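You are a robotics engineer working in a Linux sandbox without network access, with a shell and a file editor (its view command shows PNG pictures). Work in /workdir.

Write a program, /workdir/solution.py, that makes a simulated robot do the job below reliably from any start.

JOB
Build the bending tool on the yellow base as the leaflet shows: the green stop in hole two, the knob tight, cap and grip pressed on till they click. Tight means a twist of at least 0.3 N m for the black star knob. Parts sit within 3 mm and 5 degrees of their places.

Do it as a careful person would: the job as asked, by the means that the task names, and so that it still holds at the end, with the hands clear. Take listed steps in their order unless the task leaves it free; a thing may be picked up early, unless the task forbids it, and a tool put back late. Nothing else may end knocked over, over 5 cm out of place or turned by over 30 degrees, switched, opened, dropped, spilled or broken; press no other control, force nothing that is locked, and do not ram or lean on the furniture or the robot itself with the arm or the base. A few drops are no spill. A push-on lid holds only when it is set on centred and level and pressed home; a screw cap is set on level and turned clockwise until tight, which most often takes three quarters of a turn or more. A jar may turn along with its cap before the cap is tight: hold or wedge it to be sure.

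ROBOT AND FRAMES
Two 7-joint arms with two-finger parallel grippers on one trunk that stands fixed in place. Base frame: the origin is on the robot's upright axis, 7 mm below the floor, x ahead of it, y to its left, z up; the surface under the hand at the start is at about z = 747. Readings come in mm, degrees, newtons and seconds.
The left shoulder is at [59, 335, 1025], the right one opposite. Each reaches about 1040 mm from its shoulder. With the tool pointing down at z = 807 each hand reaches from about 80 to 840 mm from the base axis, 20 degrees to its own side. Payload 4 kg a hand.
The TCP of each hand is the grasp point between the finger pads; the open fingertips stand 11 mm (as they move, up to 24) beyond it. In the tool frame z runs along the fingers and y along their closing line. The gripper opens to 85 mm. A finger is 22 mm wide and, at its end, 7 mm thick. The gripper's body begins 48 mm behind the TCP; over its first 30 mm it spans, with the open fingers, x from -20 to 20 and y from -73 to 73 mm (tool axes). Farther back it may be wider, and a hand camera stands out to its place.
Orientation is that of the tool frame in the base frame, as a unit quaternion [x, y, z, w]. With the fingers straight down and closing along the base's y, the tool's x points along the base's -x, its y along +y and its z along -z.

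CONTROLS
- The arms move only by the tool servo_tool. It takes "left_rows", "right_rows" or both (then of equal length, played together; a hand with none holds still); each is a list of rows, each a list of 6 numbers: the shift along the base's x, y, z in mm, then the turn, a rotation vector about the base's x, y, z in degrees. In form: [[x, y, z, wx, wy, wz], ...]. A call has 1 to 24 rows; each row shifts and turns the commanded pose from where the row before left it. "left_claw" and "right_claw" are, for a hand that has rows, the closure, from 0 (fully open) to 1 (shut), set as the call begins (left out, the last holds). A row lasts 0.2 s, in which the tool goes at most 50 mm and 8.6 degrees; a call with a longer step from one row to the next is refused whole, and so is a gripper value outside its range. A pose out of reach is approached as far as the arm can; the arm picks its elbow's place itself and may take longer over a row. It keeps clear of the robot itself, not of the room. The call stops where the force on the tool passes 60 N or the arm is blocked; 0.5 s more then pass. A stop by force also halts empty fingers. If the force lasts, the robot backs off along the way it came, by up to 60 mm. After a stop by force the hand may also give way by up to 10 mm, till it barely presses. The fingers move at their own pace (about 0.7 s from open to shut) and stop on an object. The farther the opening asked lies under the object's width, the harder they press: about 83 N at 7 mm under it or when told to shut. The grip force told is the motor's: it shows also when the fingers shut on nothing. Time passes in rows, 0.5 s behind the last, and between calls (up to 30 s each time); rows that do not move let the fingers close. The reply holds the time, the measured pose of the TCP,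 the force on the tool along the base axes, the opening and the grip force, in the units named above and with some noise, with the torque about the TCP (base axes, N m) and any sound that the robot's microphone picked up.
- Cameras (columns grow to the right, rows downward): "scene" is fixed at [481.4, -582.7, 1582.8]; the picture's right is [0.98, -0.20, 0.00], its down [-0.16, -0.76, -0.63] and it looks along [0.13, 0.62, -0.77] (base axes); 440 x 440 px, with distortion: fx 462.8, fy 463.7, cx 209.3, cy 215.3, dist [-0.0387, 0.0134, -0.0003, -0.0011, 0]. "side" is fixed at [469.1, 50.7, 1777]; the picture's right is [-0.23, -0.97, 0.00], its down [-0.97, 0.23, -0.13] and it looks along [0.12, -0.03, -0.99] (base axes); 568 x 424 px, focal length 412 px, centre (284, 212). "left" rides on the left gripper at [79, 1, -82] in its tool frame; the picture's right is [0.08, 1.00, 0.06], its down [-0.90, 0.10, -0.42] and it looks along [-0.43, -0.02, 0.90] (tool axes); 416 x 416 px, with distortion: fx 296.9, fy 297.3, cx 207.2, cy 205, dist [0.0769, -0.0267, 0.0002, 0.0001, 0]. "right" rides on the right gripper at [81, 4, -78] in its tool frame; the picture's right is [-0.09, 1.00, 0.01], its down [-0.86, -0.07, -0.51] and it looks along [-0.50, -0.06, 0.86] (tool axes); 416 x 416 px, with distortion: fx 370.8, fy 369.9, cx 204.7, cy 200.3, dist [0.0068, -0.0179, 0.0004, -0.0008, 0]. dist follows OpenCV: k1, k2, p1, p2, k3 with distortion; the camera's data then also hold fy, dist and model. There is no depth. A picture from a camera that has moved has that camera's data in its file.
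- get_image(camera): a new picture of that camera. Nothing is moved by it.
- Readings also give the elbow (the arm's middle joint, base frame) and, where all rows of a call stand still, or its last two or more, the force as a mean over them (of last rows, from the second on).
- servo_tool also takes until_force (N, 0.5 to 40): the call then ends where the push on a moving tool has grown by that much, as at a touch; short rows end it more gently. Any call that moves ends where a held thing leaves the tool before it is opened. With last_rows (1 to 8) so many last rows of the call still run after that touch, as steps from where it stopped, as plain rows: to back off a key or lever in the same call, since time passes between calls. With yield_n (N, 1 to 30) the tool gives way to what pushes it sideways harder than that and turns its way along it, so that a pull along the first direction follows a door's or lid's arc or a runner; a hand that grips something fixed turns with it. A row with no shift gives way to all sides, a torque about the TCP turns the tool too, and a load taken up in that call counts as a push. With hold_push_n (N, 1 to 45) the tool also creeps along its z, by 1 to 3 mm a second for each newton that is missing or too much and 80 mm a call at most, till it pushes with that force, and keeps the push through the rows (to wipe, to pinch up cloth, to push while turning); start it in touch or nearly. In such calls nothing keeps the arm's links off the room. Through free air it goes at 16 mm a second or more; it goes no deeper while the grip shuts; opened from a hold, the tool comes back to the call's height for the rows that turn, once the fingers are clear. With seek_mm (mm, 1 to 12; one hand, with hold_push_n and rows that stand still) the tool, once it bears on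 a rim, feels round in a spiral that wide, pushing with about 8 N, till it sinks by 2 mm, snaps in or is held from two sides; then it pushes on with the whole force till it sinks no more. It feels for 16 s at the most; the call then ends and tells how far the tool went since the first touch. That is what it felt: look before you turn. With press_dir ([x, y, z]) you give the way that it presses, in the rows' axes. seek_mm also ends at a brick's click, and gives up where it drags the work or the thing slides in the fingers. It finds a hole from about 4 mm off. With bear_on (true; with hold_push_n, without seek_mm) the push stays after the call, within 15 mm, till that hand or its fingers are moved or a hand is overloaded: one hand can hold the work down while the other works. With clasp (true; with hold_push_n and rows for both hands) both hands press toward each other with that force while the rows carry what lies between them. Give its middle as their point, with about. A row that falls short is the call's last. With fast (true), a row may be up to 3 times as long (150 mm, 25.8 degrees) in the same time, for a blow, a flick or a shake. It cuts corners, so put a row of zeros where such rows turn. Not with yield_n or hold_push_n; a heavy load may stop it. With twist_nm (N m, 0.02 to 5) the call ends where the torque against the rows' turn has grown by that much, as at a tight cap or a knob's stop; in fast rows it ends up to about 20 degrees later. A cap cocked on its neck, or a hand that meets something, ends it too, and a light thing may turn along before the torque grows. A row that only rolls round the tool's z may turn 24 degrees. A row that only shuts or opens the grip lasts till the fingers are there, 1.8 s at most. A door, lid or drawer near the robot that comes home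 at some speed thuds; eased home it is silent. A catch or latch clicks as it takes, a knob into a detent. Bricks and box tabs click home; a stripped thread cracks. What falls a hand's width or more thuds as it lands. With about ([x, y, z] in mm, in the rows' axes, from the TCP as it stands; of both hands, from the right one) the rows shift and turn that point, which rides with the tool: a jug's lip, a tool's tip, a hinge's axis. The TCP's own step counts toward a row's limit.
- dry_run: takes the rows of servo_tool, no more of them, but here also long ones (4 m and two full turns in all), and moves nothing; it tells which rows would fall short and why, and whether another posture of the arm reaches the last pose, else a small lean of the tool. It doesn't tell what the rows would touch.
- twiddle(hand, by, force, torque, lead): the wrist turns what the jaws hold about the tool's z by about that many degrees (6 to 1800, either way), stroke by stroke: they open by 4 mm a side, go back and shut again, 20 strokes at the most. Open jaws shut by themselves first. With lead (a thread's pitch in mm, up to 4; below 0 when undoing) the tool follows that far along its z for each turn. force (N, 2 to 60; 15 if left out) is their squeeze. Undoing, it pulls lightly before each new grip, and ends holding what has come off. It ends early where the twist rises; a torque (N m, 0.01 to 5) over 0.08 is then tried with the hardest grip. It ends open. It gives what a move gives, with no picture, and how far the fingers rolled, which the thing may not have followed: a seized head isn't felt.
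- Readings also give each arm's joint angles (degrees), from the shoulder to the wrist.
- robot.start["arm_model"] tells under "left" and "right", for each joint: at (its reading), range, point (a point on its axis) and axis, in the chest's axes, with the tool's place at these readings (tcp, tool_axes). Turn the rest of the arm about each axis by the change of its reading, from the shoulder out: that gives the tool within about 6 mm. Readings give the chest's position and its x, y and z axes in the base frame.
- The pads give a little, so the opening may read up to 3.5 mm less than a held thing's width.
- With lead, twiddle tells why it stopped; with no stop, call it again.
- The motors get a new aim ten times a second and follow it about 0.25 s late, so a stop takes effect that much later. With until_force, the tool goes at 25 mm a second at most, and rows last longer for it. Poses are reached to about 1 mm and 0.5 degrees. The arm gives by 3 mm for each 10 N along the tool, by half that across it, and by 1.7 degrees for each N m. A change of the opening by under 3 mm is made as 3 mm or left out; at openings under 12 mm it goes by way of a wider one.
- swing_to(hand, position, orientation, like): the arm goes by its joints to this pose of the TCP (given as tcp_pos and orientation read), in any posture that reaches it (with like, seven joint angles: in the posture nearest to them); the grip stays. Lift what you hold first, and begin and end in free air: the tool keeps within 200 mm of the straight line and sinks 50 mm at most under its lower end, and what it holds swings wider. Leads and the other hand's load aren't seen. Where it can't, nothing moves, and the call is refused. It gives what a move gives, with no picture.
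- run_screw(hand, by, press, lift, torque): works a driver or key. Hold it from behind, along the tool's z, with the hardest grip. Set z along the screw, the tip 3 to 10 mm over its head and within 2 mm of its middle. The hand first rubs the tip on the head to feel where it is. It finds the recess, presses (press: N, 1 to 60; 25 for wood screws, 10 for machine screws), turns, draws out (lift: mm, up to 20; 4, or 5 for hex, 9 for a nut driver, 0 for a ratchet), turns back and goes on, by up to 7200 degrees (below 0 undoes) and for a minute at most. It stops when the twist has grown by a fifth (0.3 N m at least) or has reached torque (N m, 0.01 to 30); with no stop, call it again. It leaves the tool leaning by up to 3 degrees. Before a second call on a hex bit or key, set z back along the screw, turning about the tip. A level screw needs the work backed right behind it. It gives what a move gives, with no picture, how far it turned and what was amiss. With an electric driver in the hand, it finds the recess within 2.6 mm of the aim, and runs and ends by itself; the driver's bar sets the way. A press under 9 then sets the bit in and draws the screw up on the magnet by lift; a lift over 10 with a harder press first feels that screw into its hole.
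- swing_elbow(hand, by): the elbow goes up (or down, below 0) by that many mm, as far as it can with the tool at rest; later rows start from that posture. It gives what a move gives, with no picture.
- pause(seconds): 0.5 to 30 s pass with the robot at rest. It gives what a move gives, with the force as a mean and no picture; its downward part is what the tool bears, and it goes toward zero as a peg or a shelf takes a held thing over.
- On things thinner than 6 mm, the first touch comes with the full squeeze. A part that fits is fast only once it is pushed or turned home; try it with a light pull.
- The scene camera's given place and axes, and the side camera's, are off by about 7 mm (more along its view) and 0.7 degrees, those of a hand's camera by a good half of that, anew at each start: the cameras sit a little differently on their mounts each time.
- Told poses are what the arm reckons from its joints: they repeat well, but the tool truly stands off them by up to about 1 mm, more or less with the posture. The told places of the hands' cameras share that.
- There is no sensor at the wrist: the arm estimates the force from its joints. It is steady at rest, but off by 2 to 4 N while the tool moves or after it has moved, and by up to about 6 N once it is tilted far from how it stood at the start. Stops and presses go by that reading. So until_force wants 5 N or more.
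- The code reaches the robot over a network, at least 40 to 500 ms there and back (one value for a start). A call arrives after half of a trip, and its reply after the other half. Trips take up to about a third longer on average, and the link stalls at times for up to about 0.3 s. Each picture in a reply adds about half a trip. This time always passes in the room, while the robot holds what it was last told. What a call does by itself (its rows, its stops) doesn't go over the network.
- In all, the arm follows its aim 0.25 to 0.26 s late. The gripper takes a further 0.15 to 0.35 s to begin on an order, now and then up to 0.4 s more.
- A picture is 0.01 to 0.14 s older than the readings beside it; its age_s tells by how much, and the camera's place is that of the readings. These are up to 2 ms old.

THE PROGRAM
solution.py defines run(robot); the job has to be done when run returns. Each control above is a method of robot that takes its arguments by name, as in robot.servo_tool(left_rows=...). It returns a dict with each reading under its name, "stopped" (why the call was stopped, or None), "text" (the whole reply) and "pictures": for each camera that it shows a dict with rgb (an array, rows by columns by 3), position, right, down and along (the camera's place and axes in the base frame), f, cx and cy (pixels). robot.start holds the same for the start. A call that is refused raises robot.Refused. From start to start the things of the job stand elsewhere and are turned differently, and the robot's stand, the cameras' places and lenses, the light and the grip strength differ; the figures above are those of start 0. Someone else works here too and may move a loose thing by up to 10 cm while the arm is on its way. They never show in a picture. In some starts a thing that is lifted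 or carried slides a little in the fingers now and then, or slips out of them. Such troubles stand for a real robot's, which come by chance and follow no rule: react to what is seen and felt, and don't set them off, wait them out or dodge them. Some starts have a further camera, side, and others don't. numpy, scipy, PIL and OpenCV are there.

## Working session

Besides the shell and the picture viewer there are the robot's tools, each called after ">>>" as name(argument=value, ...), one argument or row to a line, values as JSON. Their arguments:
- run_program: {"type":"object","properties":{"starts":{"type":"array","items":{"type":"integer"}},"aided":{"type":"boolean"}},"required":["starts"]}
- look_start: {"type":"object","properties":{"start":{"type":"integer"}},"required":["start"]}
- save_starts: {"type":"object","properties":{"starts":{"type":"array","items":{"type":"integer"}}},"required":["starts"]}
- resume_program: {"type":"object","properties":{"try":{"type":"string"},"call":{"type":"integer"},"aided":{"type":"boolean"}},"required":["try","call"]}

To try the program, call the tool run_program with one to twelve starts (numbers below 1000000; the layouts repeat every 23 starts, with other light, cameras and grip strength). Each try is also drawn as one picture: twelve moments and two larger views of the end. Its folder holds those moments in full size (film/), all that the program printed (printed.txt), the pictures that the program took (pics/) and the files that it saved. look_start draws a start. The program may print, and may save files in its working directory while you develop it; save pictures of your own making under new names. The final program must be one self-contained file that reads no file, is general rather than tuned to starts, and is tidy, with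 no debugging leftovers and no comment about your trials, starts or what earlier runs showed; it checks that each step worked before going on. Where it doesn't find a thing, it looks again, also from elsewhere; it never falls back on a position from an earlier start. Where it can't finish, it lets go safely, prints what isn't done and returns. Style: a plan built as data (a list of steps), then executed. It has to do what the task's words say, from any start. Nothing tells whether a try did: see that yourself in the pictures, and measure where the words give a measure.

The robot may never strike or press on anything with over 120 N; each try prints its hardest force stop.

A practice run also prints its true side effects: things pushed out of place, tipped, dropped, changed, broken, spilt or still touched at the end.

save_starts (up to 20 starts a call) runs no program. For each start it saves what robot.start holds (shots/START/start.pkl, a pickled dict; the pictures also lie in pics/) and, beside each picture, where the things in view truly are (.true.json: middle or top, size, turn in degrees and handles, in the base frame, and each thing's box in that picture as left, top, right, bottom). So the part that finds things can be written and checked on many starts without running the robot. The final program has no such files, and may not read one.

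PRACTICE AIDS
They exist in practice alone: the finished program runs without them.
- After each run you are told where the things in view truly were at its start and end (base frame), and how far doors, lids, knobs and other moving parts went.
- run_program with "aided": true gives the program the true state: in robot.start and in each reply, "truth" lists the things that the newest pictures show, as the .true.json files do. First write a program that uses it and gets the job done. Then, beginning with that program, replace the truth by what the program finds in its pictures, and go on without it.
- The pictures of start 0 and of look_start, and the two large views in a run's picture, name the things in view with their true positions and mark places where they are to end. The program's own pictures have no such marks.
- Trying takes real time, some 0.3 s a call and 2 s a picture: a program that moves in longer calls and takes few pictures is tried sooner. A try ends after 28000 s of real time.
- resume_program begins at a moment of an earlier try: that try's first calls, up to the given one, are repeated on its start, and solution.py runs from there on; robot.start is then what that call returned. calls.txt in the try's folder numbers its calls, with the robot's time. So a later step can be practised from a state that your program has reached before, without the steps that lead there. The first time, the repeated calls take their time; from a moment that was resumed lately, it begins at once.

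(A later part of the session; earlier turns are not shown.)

View /workdir/pics/m.png

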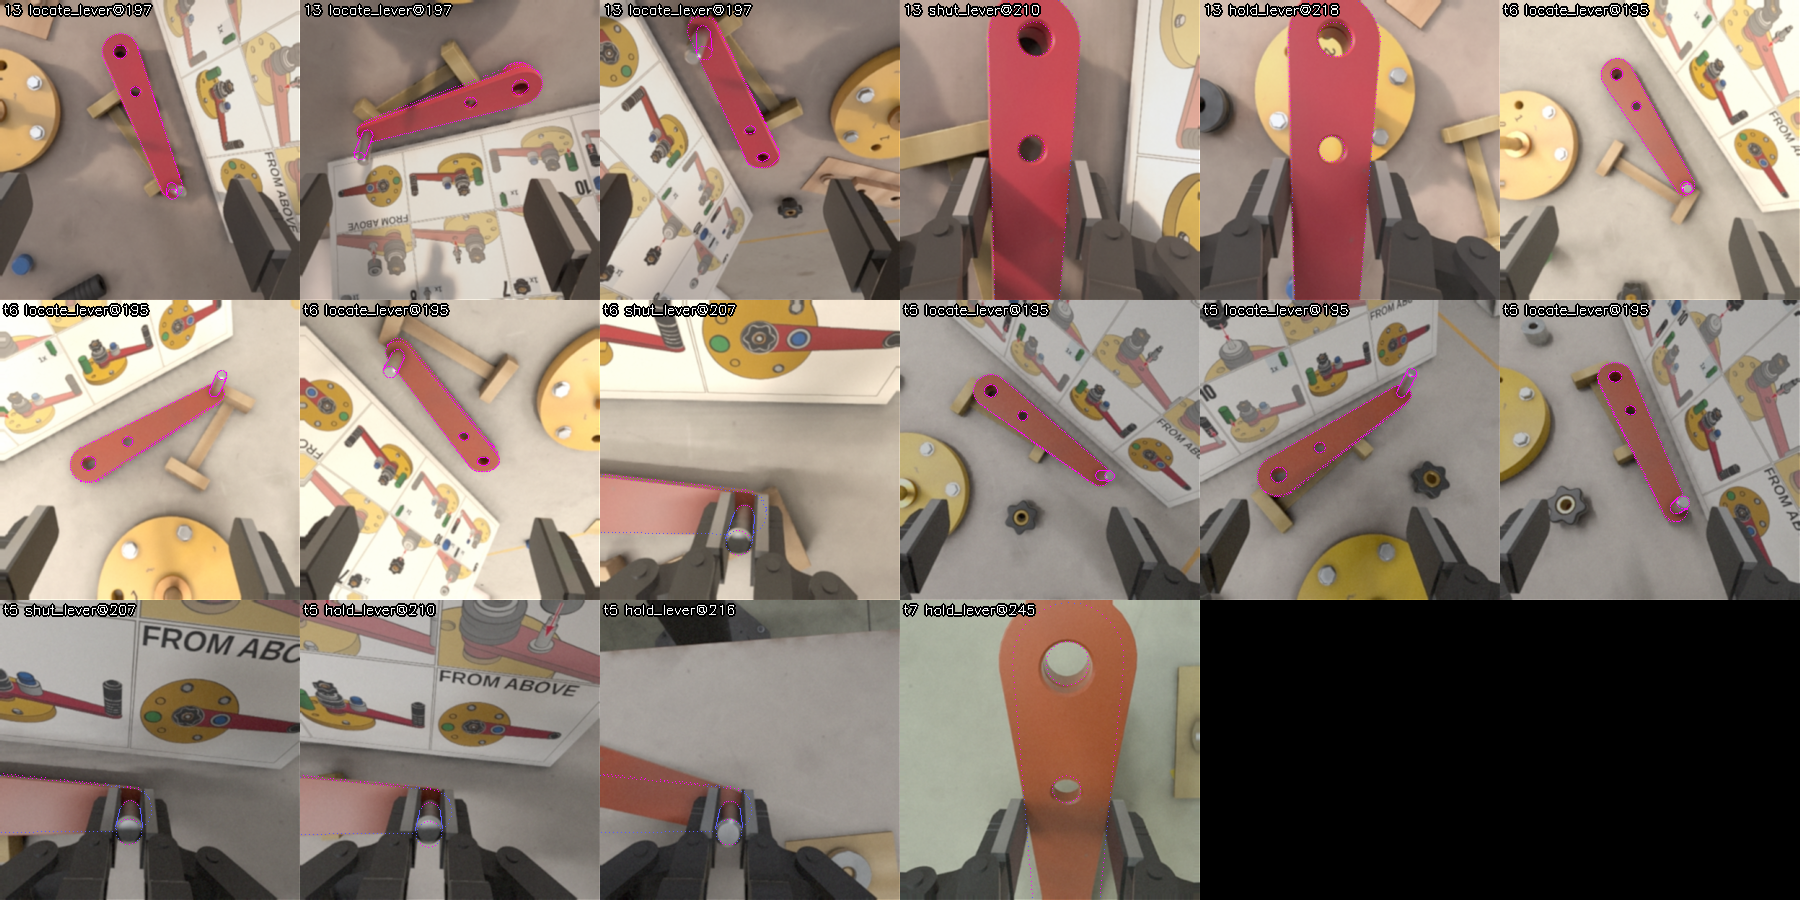

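```bash
cd /workdir && wc -l src/*.py && cat build.sh && cat dev/tail.py
```

```text
   87 src/a_geom.py
  100 src/b_shape.py
   43 src/c_parts.py
  171 src/d_view.py
   85 src/e_fit.py
  180 src/f_arm.py
  185 src/g_find.py
  201 src/h_plan.py
  580 src/i_job.py
 1632 total
#!/bin/sh
# build.sh [extra.py]: concatenates the sources (and an optional development tail) into solution.py
cd /workdir && cat src/*.py $1 > solution.py && python -m py_compile solution.py


# ---- development harness
import pickle, time, traceback
np.set_printoptions(precision=2, suppress=True, linewidth=220)
TRUE_NAMES={'bar stop':'stop','thrust ring':'ring','bending lever':'lever','forming die':'die','thick washer':'washer','roller pin':'pin','steel roller':'roller','black star knob':'knob','pin cap':'cap','lever grip':'grip'}
DEV=dict(truth={},kept=[],calls=0,t=0,pics={})
LOG=open('log.txt','w') if __name__!='__main__' else None
def log(*a): print(f"[{DEV['calls']} {DEV['t']:.0f}s]",*[f'{x:.2f}' if isinstance(x,(float,np.floating)) else x for x in a],file=LOG,flush=True)
def off(b,R=np.eye(3)):
    t=DEV['truth'].get(b.name)
    if t is None: return ''
    return f"err {np.round((b.middle-t['centre'])@R,1)} tilt {t.get('tilt')}"
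def mark(job,step):
    log('== step',len(job.done),step.part); keep('mark',job,[]); DEV['kept'][-1].update(clutter=np.packbits(job.clutter),lost=dict(job.lost))
def describe(t,part):
    if not t.side: return 'none'
    a,b=part.pose@t.hold,t.target@t.hold
    return f"{t.side} cost {t.cost:.2f} pick yaw {a.yaw:.0f} slant {angle_between(a.axis,-UP):.0f} {np.round(posture(t.side,a))} place {np.round(t.target.p)} yaw {b.yaw:.0f} slant {angle_between(b.axis,-UP):.0f} {np.round(posture(t.side,b))}"
def plain(b): return b and (b.name,b.pose.p,b.pose.R,b.scale)
def keep(tag,job,views,body=None):
    DEV['kept'].append(dict(tag=tag,call=DEV['calls'],things=[plain(b) for b in job.things.values()],body=plain(body),load=plain(job.hand.load),side=job.hand.side,done=list(job.done),truth=dict(DEV['truth']),
        views=[(v.number,[s for s,h in job.hands.items() if h.camera is v.camera][0],v.opening) for v in views],
        cams={s:(h.camera.told.p,h.camera.told.R,h.camera.mount.p,h.camera.mount.R,np.median(h.camera.casts,0)) for s,h in job.hands.items()}))
_view_init=View.__init__
def _init(self,picture,camera,opening):
    _view_init(self,picture,camera,opening); self.number=DEV['calls']; DEV['pics'][self.number]={k:v for k,v in picture.items() if k!='rgb'}
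    DEV['pics'][self.number]['png']=cv2.imencode('.png',picture['rgb'])[1]
View.__init__=_init
class Spy:
    def __init__(s,r): s.r=r; s.start=r.start; s.Refused=r.Refused
    def __getattr__(s,n):
        def call(**k):
            o=getattr(s.r,n)(**k); DEV['calls']+=1; DEV['t']=o.get('t',DEV['t'])
            if n=='get_image':
                for t in o.get('truth') or []:
                    if t['name'] in TRUE_NAMES: DEV['truth'][TRUE_NAMES[t['name']]]=t
            st=o.get('stopped')
            if st and 'asked' not in st: log('!! stopped',st)
            if o.get('heard'): log('!! heard',o['heard'])
            if n!='dry_run' and 'out of reach' in o['text']: log('!! reach',[l for l in o['text'].split('\n') if 'reach' in l or 'joint angles' in l])
            return o
        return call
_run=run
def restore(robot,run,call):
    k=[k for k in pickle.load(open(f'/workdir/runs/{run}/kept.pkl','rb'))['kept'] if k['tag']=='mark' and k['call']==call][0]
    job=Job(robot); job.things={n:Body(n,Pose(p,R),s) for n,p,R,s in k['things']}; job.done=k['done']; job.lost=k['lost']; job.hand=job.hands[k['side']]
    job.clutter=np.unpackbits(k['clutter'])[:AREA[...,0].size].reshape(AREA.shape[:2])>0; DEV['calls']+=call
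    for s,c in k['cams'].items(): h=job.hands[s]; h.camera.told=Pose(c[0],c[1]); h.camera.mount=Pose(c[2],c[3]); h.camera.casts=[c[4]]*50
    return job
def run(robot):
    t=time.process_time()
    try: _run(Spy(robot))
    except Exception: log(traceback.format_exc()); print(traceback.format_exc()[-150:])
    log('cpu',time.process_time()-t)
    pickle.dump(dict(kept=DEV['kept'],pics=DEV['pics']),open('kept.pkl','wb'))
```

```bash
cd /workdir && cat src/i_job.py
```

```text
# ---------------------------------------------------------------- the job

class Step(NamedTuple):
    """A part, the thing that carries it, and its seat on that thing. entry is how far above the seat it
    meets its post or hole, proud how far above the seat the hand leaves it; from there it slides home or
    the finish takes it there."""
    part: str
    on: str
    seat: np.ndarray
    entry: float
    proud: float = 0
    finish: str = ''


PLAN = [
    Step('ring', 'base', 20 * UP, entry=74.5, proud=8),
    Step('lever', 'base', 28 * UP, entry=66.5),
    Step('die', 'base', 50 * UP, entry=44.5),
    Step('washer', 'base', 74 * UP, entry=20.5),
    Step('knob', 'base', 80 * UP, entry=14.5, proud=8.3, finish='screw'),
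    Step('pin', 'lever', ROLLER_SEAT * X + 8 * UP, entry=14),
    Step('roller', 'lever', ROLLER_SEAT * X + 25 * UP, entry=30),
    Step('cap', 'lever', ROLLER_SEAT * X + 46 * UP, entry=9, proud=1.3, finish='press'),
    Step('grip', 'lever', SPIGOT * X + LEVER_TOP * UP, entry=40, proud=1.3, finish='press'),
    Step('stop', 'base', HOLES[2] + 6 * UP, entry=14),
    Step('lever', 'base', 28 * UP, entry=66.5, finish='straighten'),
]
STEPS = {step.part: step for step in reversed(PLAN)}
ROUGH_BENCH = 742
TIGHT = 0.55
LEVER_DROOP = 0.9
POKES = [radius * heading(angle) for radius, count in ((0, 1), (0.9, 5), (1.8, 9), (2.8, 12))
         for angle in np.arange(count) * 360 / count]


class Job:
    """The two hands and what they know of the bench."""

    def __init__(self, robot):
        self.hands = {side: Hand(robot, side) for side in SIDES}
        self.hand = self.hands['left']
        self.things, self.lost, self.done, self.shunned = {}, {}, [], []
        self.clutter = None

    @property
    def base(self):
        return self.things['base']

    def others(self, *names):
        return [body for name, body in self.things.items() if name not in names]

    def room(self, *without):
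        return Room(self.others(*without), self.base.pose.p[2])

    def seat(self, step, lift=0.0):
        carrier = self.things[step.on]
        if step.on == 'lever' and 'lever' not in self.done:
            carrier = self.seated(STEPS['lever'])
        return Pose(carrier.point(step.seat + lift * UP), carrier.pose.R)

    def seated(self, step, lift=0.0):
        return Body(step.part, self.seat(step, lift), self.base.scale)

    def height_on_seat(self, step):
        """How far above its seat the part is thought to be; infinite if it is elsewhere."""
        part = self.things.get(step.part)
        offset = self.seat(step).inv()(part.pose.p) if part else np.full(3, np.inf)
        return offset[2] if norm(offset[:2]) < 5 else np.inf

    # ------------------------------------------------------------ getting about

    def travel(self, goal):
        for pose in plan_route(self.room(), self.hand, goal) if self.things else [goal]:
            self.hand.go(pose, 20 if self.hand.load else 45)

    def above(self, tool):
        """The lowest pose over this one in which the hand and its load are clear of everything."""
        room = self.room()
        poses = [tool.shifted(rise * UP) for rise in range(45, HOVER + 11, 15)]
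        return next((pose for pose in poses if room.leeway(self.hand, pose) > 20), poses[-1])

    def park(self):
        self.travel(self.hand.parking)
        self.hand.unwind()

    def use(self, side):
        """Changes to this hand, parking the other."""
        if side != self.hand.side:
            self.park()
            self.hand = self.hands[side]
        return self.hand

    # ------------------------------------------------------------ looking

    def survey(self, shift=0):
        """Views of the whole work area from above."""
        views, stations = [], [(550, 8), (620, 28), (800, 28)]
        for side in sorted(SIDES, key=lambda side: side != self.hand.side):
            hand = self.use(side)
            hand.open_to(85)
            for y, order in ((450, 1), (270, -1), (90, 1)):
                for x, lean in stations[::order]:
                    eye = np.array([x, y * SIDES[side] + 30 + shift, ROUGH_BENCH + 395])
                    axes = tool_axes(0, lean - abs(shift) / 6)
                    self.travel(Pose(eye - axes @ hand.camera.mount.p, axes))
                    views.append(hand.look())
        return views

    def look_at(self, spot, distances, side=None):
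        """Views of the spot from different sides."""
        hand, views = self.use(side or self.hand.side), []
        hand.open_to(85)
        for distance in distances:
            pose = plan_view(self.room(), hand, spot, distance, views)
            if pose:
                self.travel(pose)
                views.append(hand.look())
        return views

    def nearest_side(self, spot):
        return min(SIDES, key=lambda side: abs(spot[1] - 335 * SIDES[side]) - 150 * (side == self.hand.side))

    def take_stock(self):
        """Measures the base, and with it the cameras; then finds all the rest."""
        self.use('right')
        for shift in (0, 50, -50):
            views = self.survey(shift)
            spot = spot_base(views, ROUGH_BENCH + PLATE)
            foot = Pose(spot - PLATE * UP, turn(-90 * UP))
            self.things = {'base': Body('base', foot, 1.0), 'leaflet': Body('leaflet', foot @ Pose(140 * Y, turn(60 * X)), 1.0)}
            close = [view for side in (self.hand.side, *set(SIDES) - {self.hand.side})
                     for view in self.look_at(spot, (330, 270, 270, 250), side)]
            base = measure_base(spot, views + close)
            if base:
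                self.things = {'base': base, 'leaflet': find_leaflet(views, base)}
                self.things.update(find_things(USUAL_WAYS, views + close, base, self.others()))
                self.clutter = (edginess(views, base.pose.p[2]) > 0.3) & ~ndimage.binary_dilation(cells_under(self.others()), iterations=12)
                log('base', base.pose.p, base.pose.yaw, base.scale, *[f"{n} {getattr(b, 'score', 0):.2f}" for n, b in self.things.items()])  # DEV
                keep('stock', self, views + close)  # DEV
                return
        raise Setback('the yellow base was not found')

    def search(self, name):
        """Looks for a part that is lost: near where it was last, then all over the bench."""
        spot, step = self.lost.pop(name, None), STEPS[name]
        looks = [lambda shift=shift: self.survey(shift) for shift in (25, -40)]
        if spot is not None:
            if norm((spot - self.seated(step).middle)[:2]) < 20 and self.inspect(step) < np.inf:
                return
            spot = np.r_[spot[:2], self.base.pose.p[2]]
            looks.insert(0, lambda: self.look_at(spot, (360, 330, 330, 300)))
        for look in looks:
            views = look()
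            keep('search_' + name, self, views)  # DEV
            found = find_things({name: USUAL_WAYS[name] + TUMBLED_WAYS.get(name, [])}, views, self.base, self.others())
            if found:
                log('found', name, found[name].pose.p, angle_between(found[name].pose.axis, UP), found[name].score, off(found[name]))  # DEV
                return self.things.update(found)
        raise Setback(f'the {name} was not found')

    def lose(self, name):
        self.lost[name] = self.things.pop(name).middle

    def locate(self, name):
        """Takes a close look at a loose part, searching for it if it isn't where it was."""
        for _ in range(3):
            if name not in self.things:
                self.search(name)
            if self.height_on_seat(STEPS[name]) < np.inf:
                return
            views = self.look_at(self.things[name].middle, (300, 270, 270) if name == 'lever' else (230, 230))
            part, share = fit_loose(self.things[name], views)
            log('locate', name, part.pose.p, part.pose.p - self.things[name].pose.p, share, edge_scores(part, views), off(part))  # DEV
            keep('locate_' + name, self, views, part)  # DEV
            if share > 0.4:
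                sunk = self.base.pose.p[2] - part.skin[:, 2].min()
                self.things[name] = part.at(part.pose.shifted(sunk * UP * (sunk > -1.5 and name != 'lever')))
                return
            self.lose(name)
        raise Setback(f'the {name} could not be made out')

    def follow_lever(self, views, shift=np.zeros(3)):
        """Measures how the fitted lever is turned on the post; shift is how far off the views show the base."""
        lever = self.things['lever']
        blinds = self.others('lever', 'leaflet') + ([self.hand.carried()] if self.hand.load else [])
        for angle in sorted(range(-180, 180, 5), key=abs):
            guess = lever.at(lever.pose.turned(angle * UP, lever.pose.p).shifted(shift))
            seen, share = fit(guess, views, (0.1, 0.1, 0.1), (0, 0, 5), blinds, (12, 6, 4, 2.5), Pose(guess.pose.p))
            if share > 0.45 and max(view.sees(seen) for view in views) > 0.3:
                log('   lever', angle, wrap(seen.pose.yaw - self.base.pose.yaw), seen.pose.p - guess.pose.p, share, off(seen))  # DEV
                return self.turn_lever(seen.pose.yaw - lever.pose.yaw)
        raise Setback('the lever cannot be made out on its post')

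    def turn_lever(self, angle):
        """Notes that the fitted lever has turned, with all that is on it."""
        riders = [step.part for step in PLAN if step.on == 'lever' and self.height_on_seat(step) < np.inf]
        for name in ['lever', *riders]:
            self.things[name] = self.things[name].at(self.things[name].pose.turned(angle * UP, self.base.pose.p))

    def inspect(self, step):
        """Looks at the seat; gives how far above it the part is, infinite if it isn't there."""
        name, size = step.part, self.base.scale
        views = self.look_at(self.seated(step).middle, (300, 270) if name == 'lever' else (240, 240))
        if step.on == 'lever':
            self.follow_lever(views)
        part, lifts = self.seated(step), np.arange(0, step.entry * size, 1.5)[:, None] * UP
        guesses = [part.at(part.pose @ Pose(R=turn(yaw * UP))) for yaw in {'lever': FINE, 'knob': ROUND[:5]}.get(name, ONCE)]
        scores = np.array([edge_scores(guess, views, lifts) - lifts[:, 2] / 1000 for guess in guesses])
        which, lift = np.unravel_index(scores.argmax(), scores.shape)
        seen, share = fit(guesses[which].at(guesses[which].pose.shifted(lifts[lift])), views, (1, 1, 3), (0, 0, 5),
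                          self.others(name, 'leaflet'), (7, 5, 3, 2.5))
        log('inspect', name, seen.pose.p - part.pose.p, wrap(seen.pose.yaw - self.base.pose.yaw), scores.max(), share, off(seen))  # DEV
        keep('inspect_' + name, self, views, seen)  # DEV
        self.things[name] = seen
        height = self.height_on_seat(step) if share > 0.4 else np.inf
        if height == np.inf:
            self.lose(name)
        elif height < 2.5:
            droop = Pose(0.3 * UP, turn(wrap(seen.pose.yaw - part.pose.yaw) * UP) @ turn(LEVER_DROOP * Y * (name == 'lever')))
            self.things[name] = part.at(part.pose @ droop)
        return height

    # ------------------------------------------------------------ handling

    def take_hold(self, name, transfer):
        """Comes down on the part, keeping it in sight, and shuts the fingers on it."""
        hand, part = self.use(transfer.side), self.things[name]
        self.shunned.append((hand.side, part.pose @ transfer.hold))
        self.travel((part.pose @ transfer.hold).shifted(HOVER * UP))
        hand.open_to(transfer.width + 2 * FINGER_GAP)
        yaw = 2 * (name in ('lever', 'knob') or abs(part.pose.axis[2]) < 0.9)
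        for lift, reaches in ((45, (12, 7, 4, 2.5)), (15, (6, 4, 2.5))):
            hand.go((part.pose @ transfer.hold).shifted(lift * UP), 5, until_force=12)
            view = hand.look()
            seen, share = fit(part, [view], (3, 3, 0), (0, 0, yaw), self.others(name), reaches, Pose(part.middle))
            log('   track', lift, seen.pose.p - part.pose.p, wrap(seen.pose.yaw - part.pose.yaw), share, off(seen))  # DEV
            keep('track_' + name, self, [view], seen)  # DEV
            if share < 0.3:
                self.lose(name)
                raise Setback(f'the {name} is no longer where it was')
            self.things[name] = part = seen
        short = hand.lower(part.pose @ transfer.hold)
        if short > 2.5:
            raise Setback(f'the fingers met something on their way to the {name}')
        hand.open_to(transfer.width - 3.5 if name == 'grip' else 0)
        view = hand.look()
        if abs(hand.opening - transfer.width + 1) > 4:
            raise Setback(f'the fingers did not close on the {name}')
        seen, share = fit(part, [view], (2, 2, 0), (0, 0, yaw), self.others(name), frame=Pose(part.middle))
        log('   shut', short, hand.opening, transfer.width, hand.reading('grip_force'), seen.pose.p - part.pose.p, share, off(seen))  # DEV
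        keep('shut_' + name, self, [view], seen)  # DEV
        hand.load = self.things.pop(name).at(view.tool.inv() @ seen.pose)
        hand.bias, hand.sounds = self.slide(view)[0], ''
        self.shunned.pop()

    def pick(self, name, transfer):
        self.take_hold(name, transfer)
        hand = self.hand
        hand.go(self.above(hand.aim), 4.6, until_force=18)
        hand.aim = hand.tool
        self.check_hold(hand.look())

    def slide(self, view):
        """How far the load seems to have slid along the pads, across the line of sight; the direction of
        that; and the share of the load's edges found there."""
        held = self.hand.carried(view.tool)
        sightline = view.tool @ Pose(15 * UP, turn(swing(UP, 15 * UP - self.hand.camera.mount.p)))
        across, slides = sightline.R[:, 0], np.arange(-9, 9.1, 0.5)
        best = slides[np.argmax(edge_scores(held, [view], slides[:, None] * across) - np.abs(slides) / 50)]
        seen, share = fit(held.at(held.pose.shifted(best * across)), [view], (2, 0.2, 0), reaches=(4, 3, 2.5), frame=sightline)
        return (seen.pose.p - held.pose.p) @ across, across, share

    def check_hold(self, view):
        """Sees whether the load still sits in the fingers as it did; a slide is taken to be up or down."""
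        hand = self.hand
        slide, across, share = self.slide(view)
        slide -= hand.bias
        log('   hold', slide, hand.bias, share, hand.opening, off(hand.carried(view.tool), view.tool.R))  # DEV
        keep('hold_' + hand.load.name, self, [view], hand.carried(view.tool.shifted((slide + hand.bias) * across)))  # DEV
        if share < 0.2 or not hand.laden or abs(slide) > max(1.2, 9 * abs(across[2])):
            raise Setback(f'the {hand.load.name} has slipped in the fingers')
        if abs(slide) > 1.2:
            log('   SLID')  # DEV
            hand.load = hand.load.at(hand.load.pose.shifted(slide / across[2] * view.tool.R[2]))

    def free_places(self, part, lying):
        """Places on the bare bench for the part, clear of the things and of the finished tool, nearest first."""
        name = part.name
        taken = cells_under(self.others(name) + [self.seated(step) for step in PLAN])
        space = CELL * np.minimum(ndimage.distance_transform_edt(~taken), ndimage.distance_transform_edt(~self.clutter) + 10)
        spots = [self.base.pose([x, y, 0]) for x in range(-300, 301, 30) for y in range(-250, 81, 30)]
        tilt, yaws = (0, ONCE)
        if name == 'lever' or (lying and name in LYING):
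            tilt, yaws = LYING[name], range(0, 360, 30 if name == 'lever' else 60)
        for spot, yaw in itertools.product(sorted(spots, key=lambda spot: norm(spot - part.middle)), yaws):
            place = laid(name, part.scale, tilt, yaw, spot)
            cells = np.rint((place.skin[::9, :2] - AREA[0, 0]) / CELL).astype(int)
            if self.base.pose.inv()(place.skin)[:, 1].min() > -290 and cells.min() >= 0 and space[tuple(cells.T)].min() > 40:
                yield place

    def plan_fitting(self, step, part):
        """How to take the part to its seat once the steps before this one are done."""
        earlier = list(itertools.takewhile(lambda other: other is not step, PLAN))
        bodies = self.others(step.part, *(other.part for other in earlier)) + [self.seated(other) for other in earlier]
        return plan_transfer(Room(bodies, self.base.pose.p[2]), part, self.seat(step, step.proud), step.entry + 25,
                             GRASPS[step.part], self.shunned)

    def plan_aside(self, step):
        """How to lay the part down where it is in nobody's way and can be fitted from."""
        part, best, tried = self.things[step.part], Transfer(), 0
        room, grasps = self.room(part.name), GRASPS[part.name] + MAKESHIFT_GRASPS.get(part.name, [])
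        if not plan_transfer(room, part, part.pose, HOVER, grasps, self.shunned).side:
            return best
        for place in itertools.islice(self.free_places(part, part.pose.axis[2] < 0.9), 150):
            transfer = plan_transfer(room, part, place.pose, HOVER, grasps, self.shunned)
            if transfer.cost < best.cost:
                best = min(best, transfer._replace(cost=transfer.cost + self.plan_fitting(step, place).cost),
                           key=lambda option: option.cost)
            tried += best.cost < np.inf
            if tried > (4 if place.pose.axis[2] > 0.999 else 24):
                break
        return best

    def set_aside(self, step, needed=False):
        """Lays the part down elsewhere, if that is needed or makes fitting it much easier."""
        direct = np.inf if needed else self.plan_fitting(step, self.things[step.part]).cost
        transfer = self.plan_aside(step) if direct > 2.2 else Transfer()
        if transfer.cost + 0.8 < direct:
            log('aside', step.part, direct, describe(transfer, self.things[step.part]))  # DEV
            self.pick(step.part, transfer)
            self.put_down(transfer.target)
            self.locate(step.part)
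        elif needed:
            raise Setback(f'the {step.part} is in the way and cannot be set aside')

    def put_down(self, target):
        hand = self.hand
        self.travel(self.above(target @ hand.load.pose.inv()))
        self.check_hold(hand.look())
        goal = target @ hand.load.pose.inv()
        hand.go(goal.shifted(15 * UP), 5, until_force=12)
        if hand.lower(goal.shifted(-3 * UP)) > 11:
            raise Setback(f'something is in the way of putting the {hand.load.name} down')
        self.release()

    def release(self):
        """Lets go of the load, if any, and draws the hand up."""
        hand = self.hand
        if hand.load:
            self.things[hand.load.name] = hand.carried()
        hand.let_go()
        hand.go(self.above(hand.aim), 5, until_force=20)

    # ------------------------------------------------------------ fitting

    def sight(self, step, spin):
        """Looks at the load over its seat; gives the tool's pose for having it rest there."""
        hand = self.hand
        view = hand.look()
        self.check_hold(view)
        seen, share = fit(self.base, [view], (1, 1, 1), others=self.others('base', 'leaflet') + [hand.carried()])
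        shift = seen.pose.p - self.base.pose.p
        log('   sight', shift, share, view.sees(self.base))  # DEV
        shift *= view.sees(self.base) > 0.35 and share > 0.3 and norm(shift) < 3
        if step.on == 'lever':
            self.follow_lever([view], shift)
        return self.seat(step, step.proud).shifted(shift) @ spin @ hand.load.pose.inv()

    def insert(self, step, target):
        """Lowers the load onto its seat."""
        hand, spin = self.hand, self.seat(step, step.proud).inv() @ target
        entry = (step.entry - step.proud) * self.base.scale
        goal = target @ hand.load.pose.inv()
        self.shunned.append((hand.side, goal))
        self.travel(goal.shifted((entry + 25) * UP))
        for lift in (10, 4):
            goal = self.sight(step, spin)
            hand.move(goal.shifted((entry + lift) * target.axis), 3, until_force=8)
        if step.part == 'grip':
            goal = self.feel_down(goal, target.axis, entry - 14, 7)
            hand.open_to(0)
        self.feel_down(goal, target.axis, 0, min(8, 0.6 * entry))
        self.shunned.pop()

    def feel_down(self, goal, axis, height, slack):
        """Gets down along the axis to this height over the goal, feeling about for the way in where the load
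        is held up; gives the goal as it was felt to be."""
        hand = self.hand
        for count, poke in enumerate(POKES):
            if count:
                hand.move(hand.aim.shifted(2 * UP), 10)
                hand.move(goal.shifted(poke + (hand.aim.p[2] - goal.p[2]) * axis), 10)
            short = hand.lower(goal.shifted(poke + (height - 3) * axis), force=min(8 + count, 14)) - 3
            log('   poke', count, short, hand.tool.p - goal.p, hand.reading('ft_force'))  # DEV
            if short < slack:
                return goal.shifted(poke)
        raise Setback(f'the {hand.load.name} would not go down onto its seat')

    def hold_in_place(self, name):
        part = self.things[name]
        transfer = plan_transfer(self.room(name), part, part.pose, 0, GRASPS[name], self.shunned)
        if not transfer.side:
            raise Setback(f'neither hand can take hold of the {name}')
        self.take_hold(name, transfer)

    def press(self, step):
        """Presses the part harder and harder until it clicks."""
        if not self.hand.load:
            self.hold_in_place(step.part)
            self.hand.open_to(0)
        hand = self.hand
        for force in (12, 22, 30, 36, 41, 45):
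            if 'snap' not in hand.sounds:
                hand.push_down(force)
                log('   press', force, hand.tool.p, hand.reading('ft_force'), hand.sounds.split())  # DEV
        for _ in range(4):
            if 'snap' not in hand.sounds:
                hand.send([[0, 0, -1, 0, 0, 0]])
                log('   press+', hand.tool.p, hand.reading('ft_force'), hand.sounds.split())  # DEV
        hand.push_down(1)
        self.release()
        if 'snap' not in hand.sounds:
            raise Setback(f'the {step.part} did not click')

    def screw(self, step):
        """Turns the knob down its thread, stroke by stroke, until it is tight."""
        if self.hand.load:
            self.release()
        travel = self.inspect(step)
        plan = travel < step.proud + 3 and plan_stroke(self.room('knob'), self.things['knob'], self.shunned)
        if not plan:
            raise Setback('the knob does not sit where a hand can turn it')
        hand, (start, stroke), centre = self.use(plan[0]), plan[1:], self.things['knob'].pose.p
        log('   stroke', plan[0], stroke, start.yaw, angle_between(start.axis, -UP))  # DEV
        width = GRASPS['knob'][0].width * self.base.scale
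        self.travel(start.shifted(40 * UP))
        idle = hand.twist(12)
        for turned in range(0, 9 * 360, stroke):
            hand.open_to(width + 5 + 2 * FINGER_GAP)
            if turned:
                hand.send(rows_along(helix(hand.tool, centre, -stroke)))
                hand.aim = hand.tool
            hand.go(start.shifted(-min(PITCH * turned / 360, travel) * UP), 4, until_force=10)
            hand.open_to(0)
            log('   shut', hand.tool.p - start.p, hand.opening, hand.reading('ft_force'))  # DEV
            if abs(hand.opening - width - 1) > 5:
                raise Setback('the fingers did not close on the knob')
            if self.tighten(centre, stroke, idle):
                hand.open_to(width + 5)
                return self.release()
        raise Setback('the knob did not get tight')

    def tighten(self, centre, stroke, idle):
        """Makes one stroke, little by little once the knob resists; tells whether it has come tight."""
        hand, start, twists = self.hand, self.hand.tool, [0, 0]
        for _ in range(40):
            left = stroke - (wrap(start.yaw - hand.tool.yaw - 90) + 90)
            if max(twists[-2:]) > 0.2:
                hand.send(rows_along(helix(hand.tool, centre, 4)))
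                twists.append(hand.twist() - idle)
                log('   twist', left, twists[-1], hand.tool.p - start.p, hand.opening, hand.reading('ft_force'))  # DEV
            elif left < 2 or hand.send(rows_along(helix(hand.tool, centre, left)), twist_nm=0.45):
                break
            else:
                twists.append(0.45)
            if min(twists[-2:]) > TIGHT:
                return True
        return False

    def straighten(self, step):
        """Swings the lever by its grip until it points as in the leaflet."""
        for tolerance in (0.5, 0.6, 0.8, 1.0):
            self.follow_lever(self.look_at(self.things['lever'].middle, (300, 270, 270)))
            askew = wrap(self.things['lever'].pose.yaw - self.seat(step).yaw)
            log('askew', askew)  # DEV
            if abs(askew) < tolerance:
                return
            self.hold_in_place('grip')
            hand, grip = self.hand, self.hand.carried()
            for angle in np.linspace(0, -askew, int(abs(askew) / 8) + 2)[1:]:
                spot = grip.pose.turned(angle * UP, self.base.pose.p).p
                hand.go(hand.aim.shifted((spot - hand.carried(hand.aim).pose.p) * [1, 1, 0]), 4, until_force=15)
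            self.turn_lever(-askew)
            self.release()
        raise Setback('the lever does not point as it should')

    def make_way(self):
        """Sets aside the loose parts that the lever would meet or shut in."""
        outline = cKDTree(self.seated(STEPS['lever']).skin[:, :2])
        for later in PLAN:
            if later.part in self.things and later.part not in ('lever', *self.done):
                if outline.query(self.things[later.part].skin[:, :2])[0].min() < 100:
                    self.locate(later.part)
                    self.set_aside(later, needed=outline.query(self.things[later.part].skin[:, :2])[0].min() < 8)

    def bring(self, step):
        """Takes the part from the bench to its seat."""
        if step.part == 'lever':
            self.make_way()
        self.locate(step.part)
        if self.height_on_seat(step) > step.proud + 2.5:
            self.set_aside(step)
            transfer = self.plan_fitting(step, self.things[step.part])
            if not transfer.side:
                raise Setback(f'neither hand can take the {step.part} to its seat')
            log('fit', step.part, describe(transfer, self.things[step.part]))  # DEV
            self.pick(step.part, transfer)
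            self.insert(step, transfer.target)

    def carry_out(self, step):
        mark(self, step)  # DEV
        for name in list(self.lost):
            self.search(name)
        if step.part not in self.done:
            self.bring(step)
        if step.finish:
            getattr(self, step.finish)(step)
        elif self.hand.load:
            self.release()
        if step.part not in self.done and self.inspect(step) > 2.5:
            raise Setback(f'the {step.part} does not sit on its seat')
        self.done.append(step.part)

    def lay_down_load(self):
        hand, room = self.hand, self.room()
        hold = hand.load.pose.inv()
        places = self.free_places(hand.carried(), angle_between(hold.axis, -UP) > 40)
        targets = [place.pose @ Pose(R=turn(spin * UP)) for place in itertools.islice(places, 60)
                   for spin in (ONCE if hand.load.name == 'lever' else ANY_SIDE)]
        _, target = cheapest([(effort(hand.side, target @ hold, HOVER, self.shunned), target) for target in targets],
                             lambda target: room.crowding((target @ hold).shifted(5 * UP), hand.opening))
        if not target:
            raise Setback(f'there is no place to lay the {hand.load.name} down')
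        hand.go(self.above(hand.aim), 4.6, until_force=18)
        self.put_down(target)

    def recover(self):
        """After a setback: gets the hand empty and clear."""
        hand = self.hand
        hand.rest()
        hand.aim = hand.tool
        if hand.laden:
            self.attempt(self.lay_down_load)
        if hand.laden:
            self.attempt(hand.lower, hand.aim.shifted((self.base.pose.p[2] - hand.aim.p[2]) * UP))
        elif hand.load:
            self.lost[hand.load.name], hand.load = hand.carried().middle, None
        self.attempt(self.release)
        self.attempt(self.travel, hand.parking)
        self.attempt(hand.unwind)

    def attempt(self, action, *arguments):
        """Tells whether the action went through; prints why if it didn't."""
        try:
            action(*arguments)
        except (Setback, self.hand.robot.Refused) as setback:
            print(setback)
            log('SETBACK', setback)  # DEV
            return False
        return True

    def insist(self, action, *arguments):
        for _ in range(5):
            if self.attempt(action, *arguments):
                return True
            self.recover()
        return False


def run(robot):
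    job = Job(robot)
    if job.attempt(job.take_stock):
        for step in PLAN:
            if not job.insist(job.carry_out, step):
                break
    job.attempt(job.park)
    undone = [f'{step.finish or "fit"} the {step.part}' for step in PLAN[len(job.done):]]
    print('Not done: ' + ', '.join(undone) if undone else 'The bending tool is built.')
```

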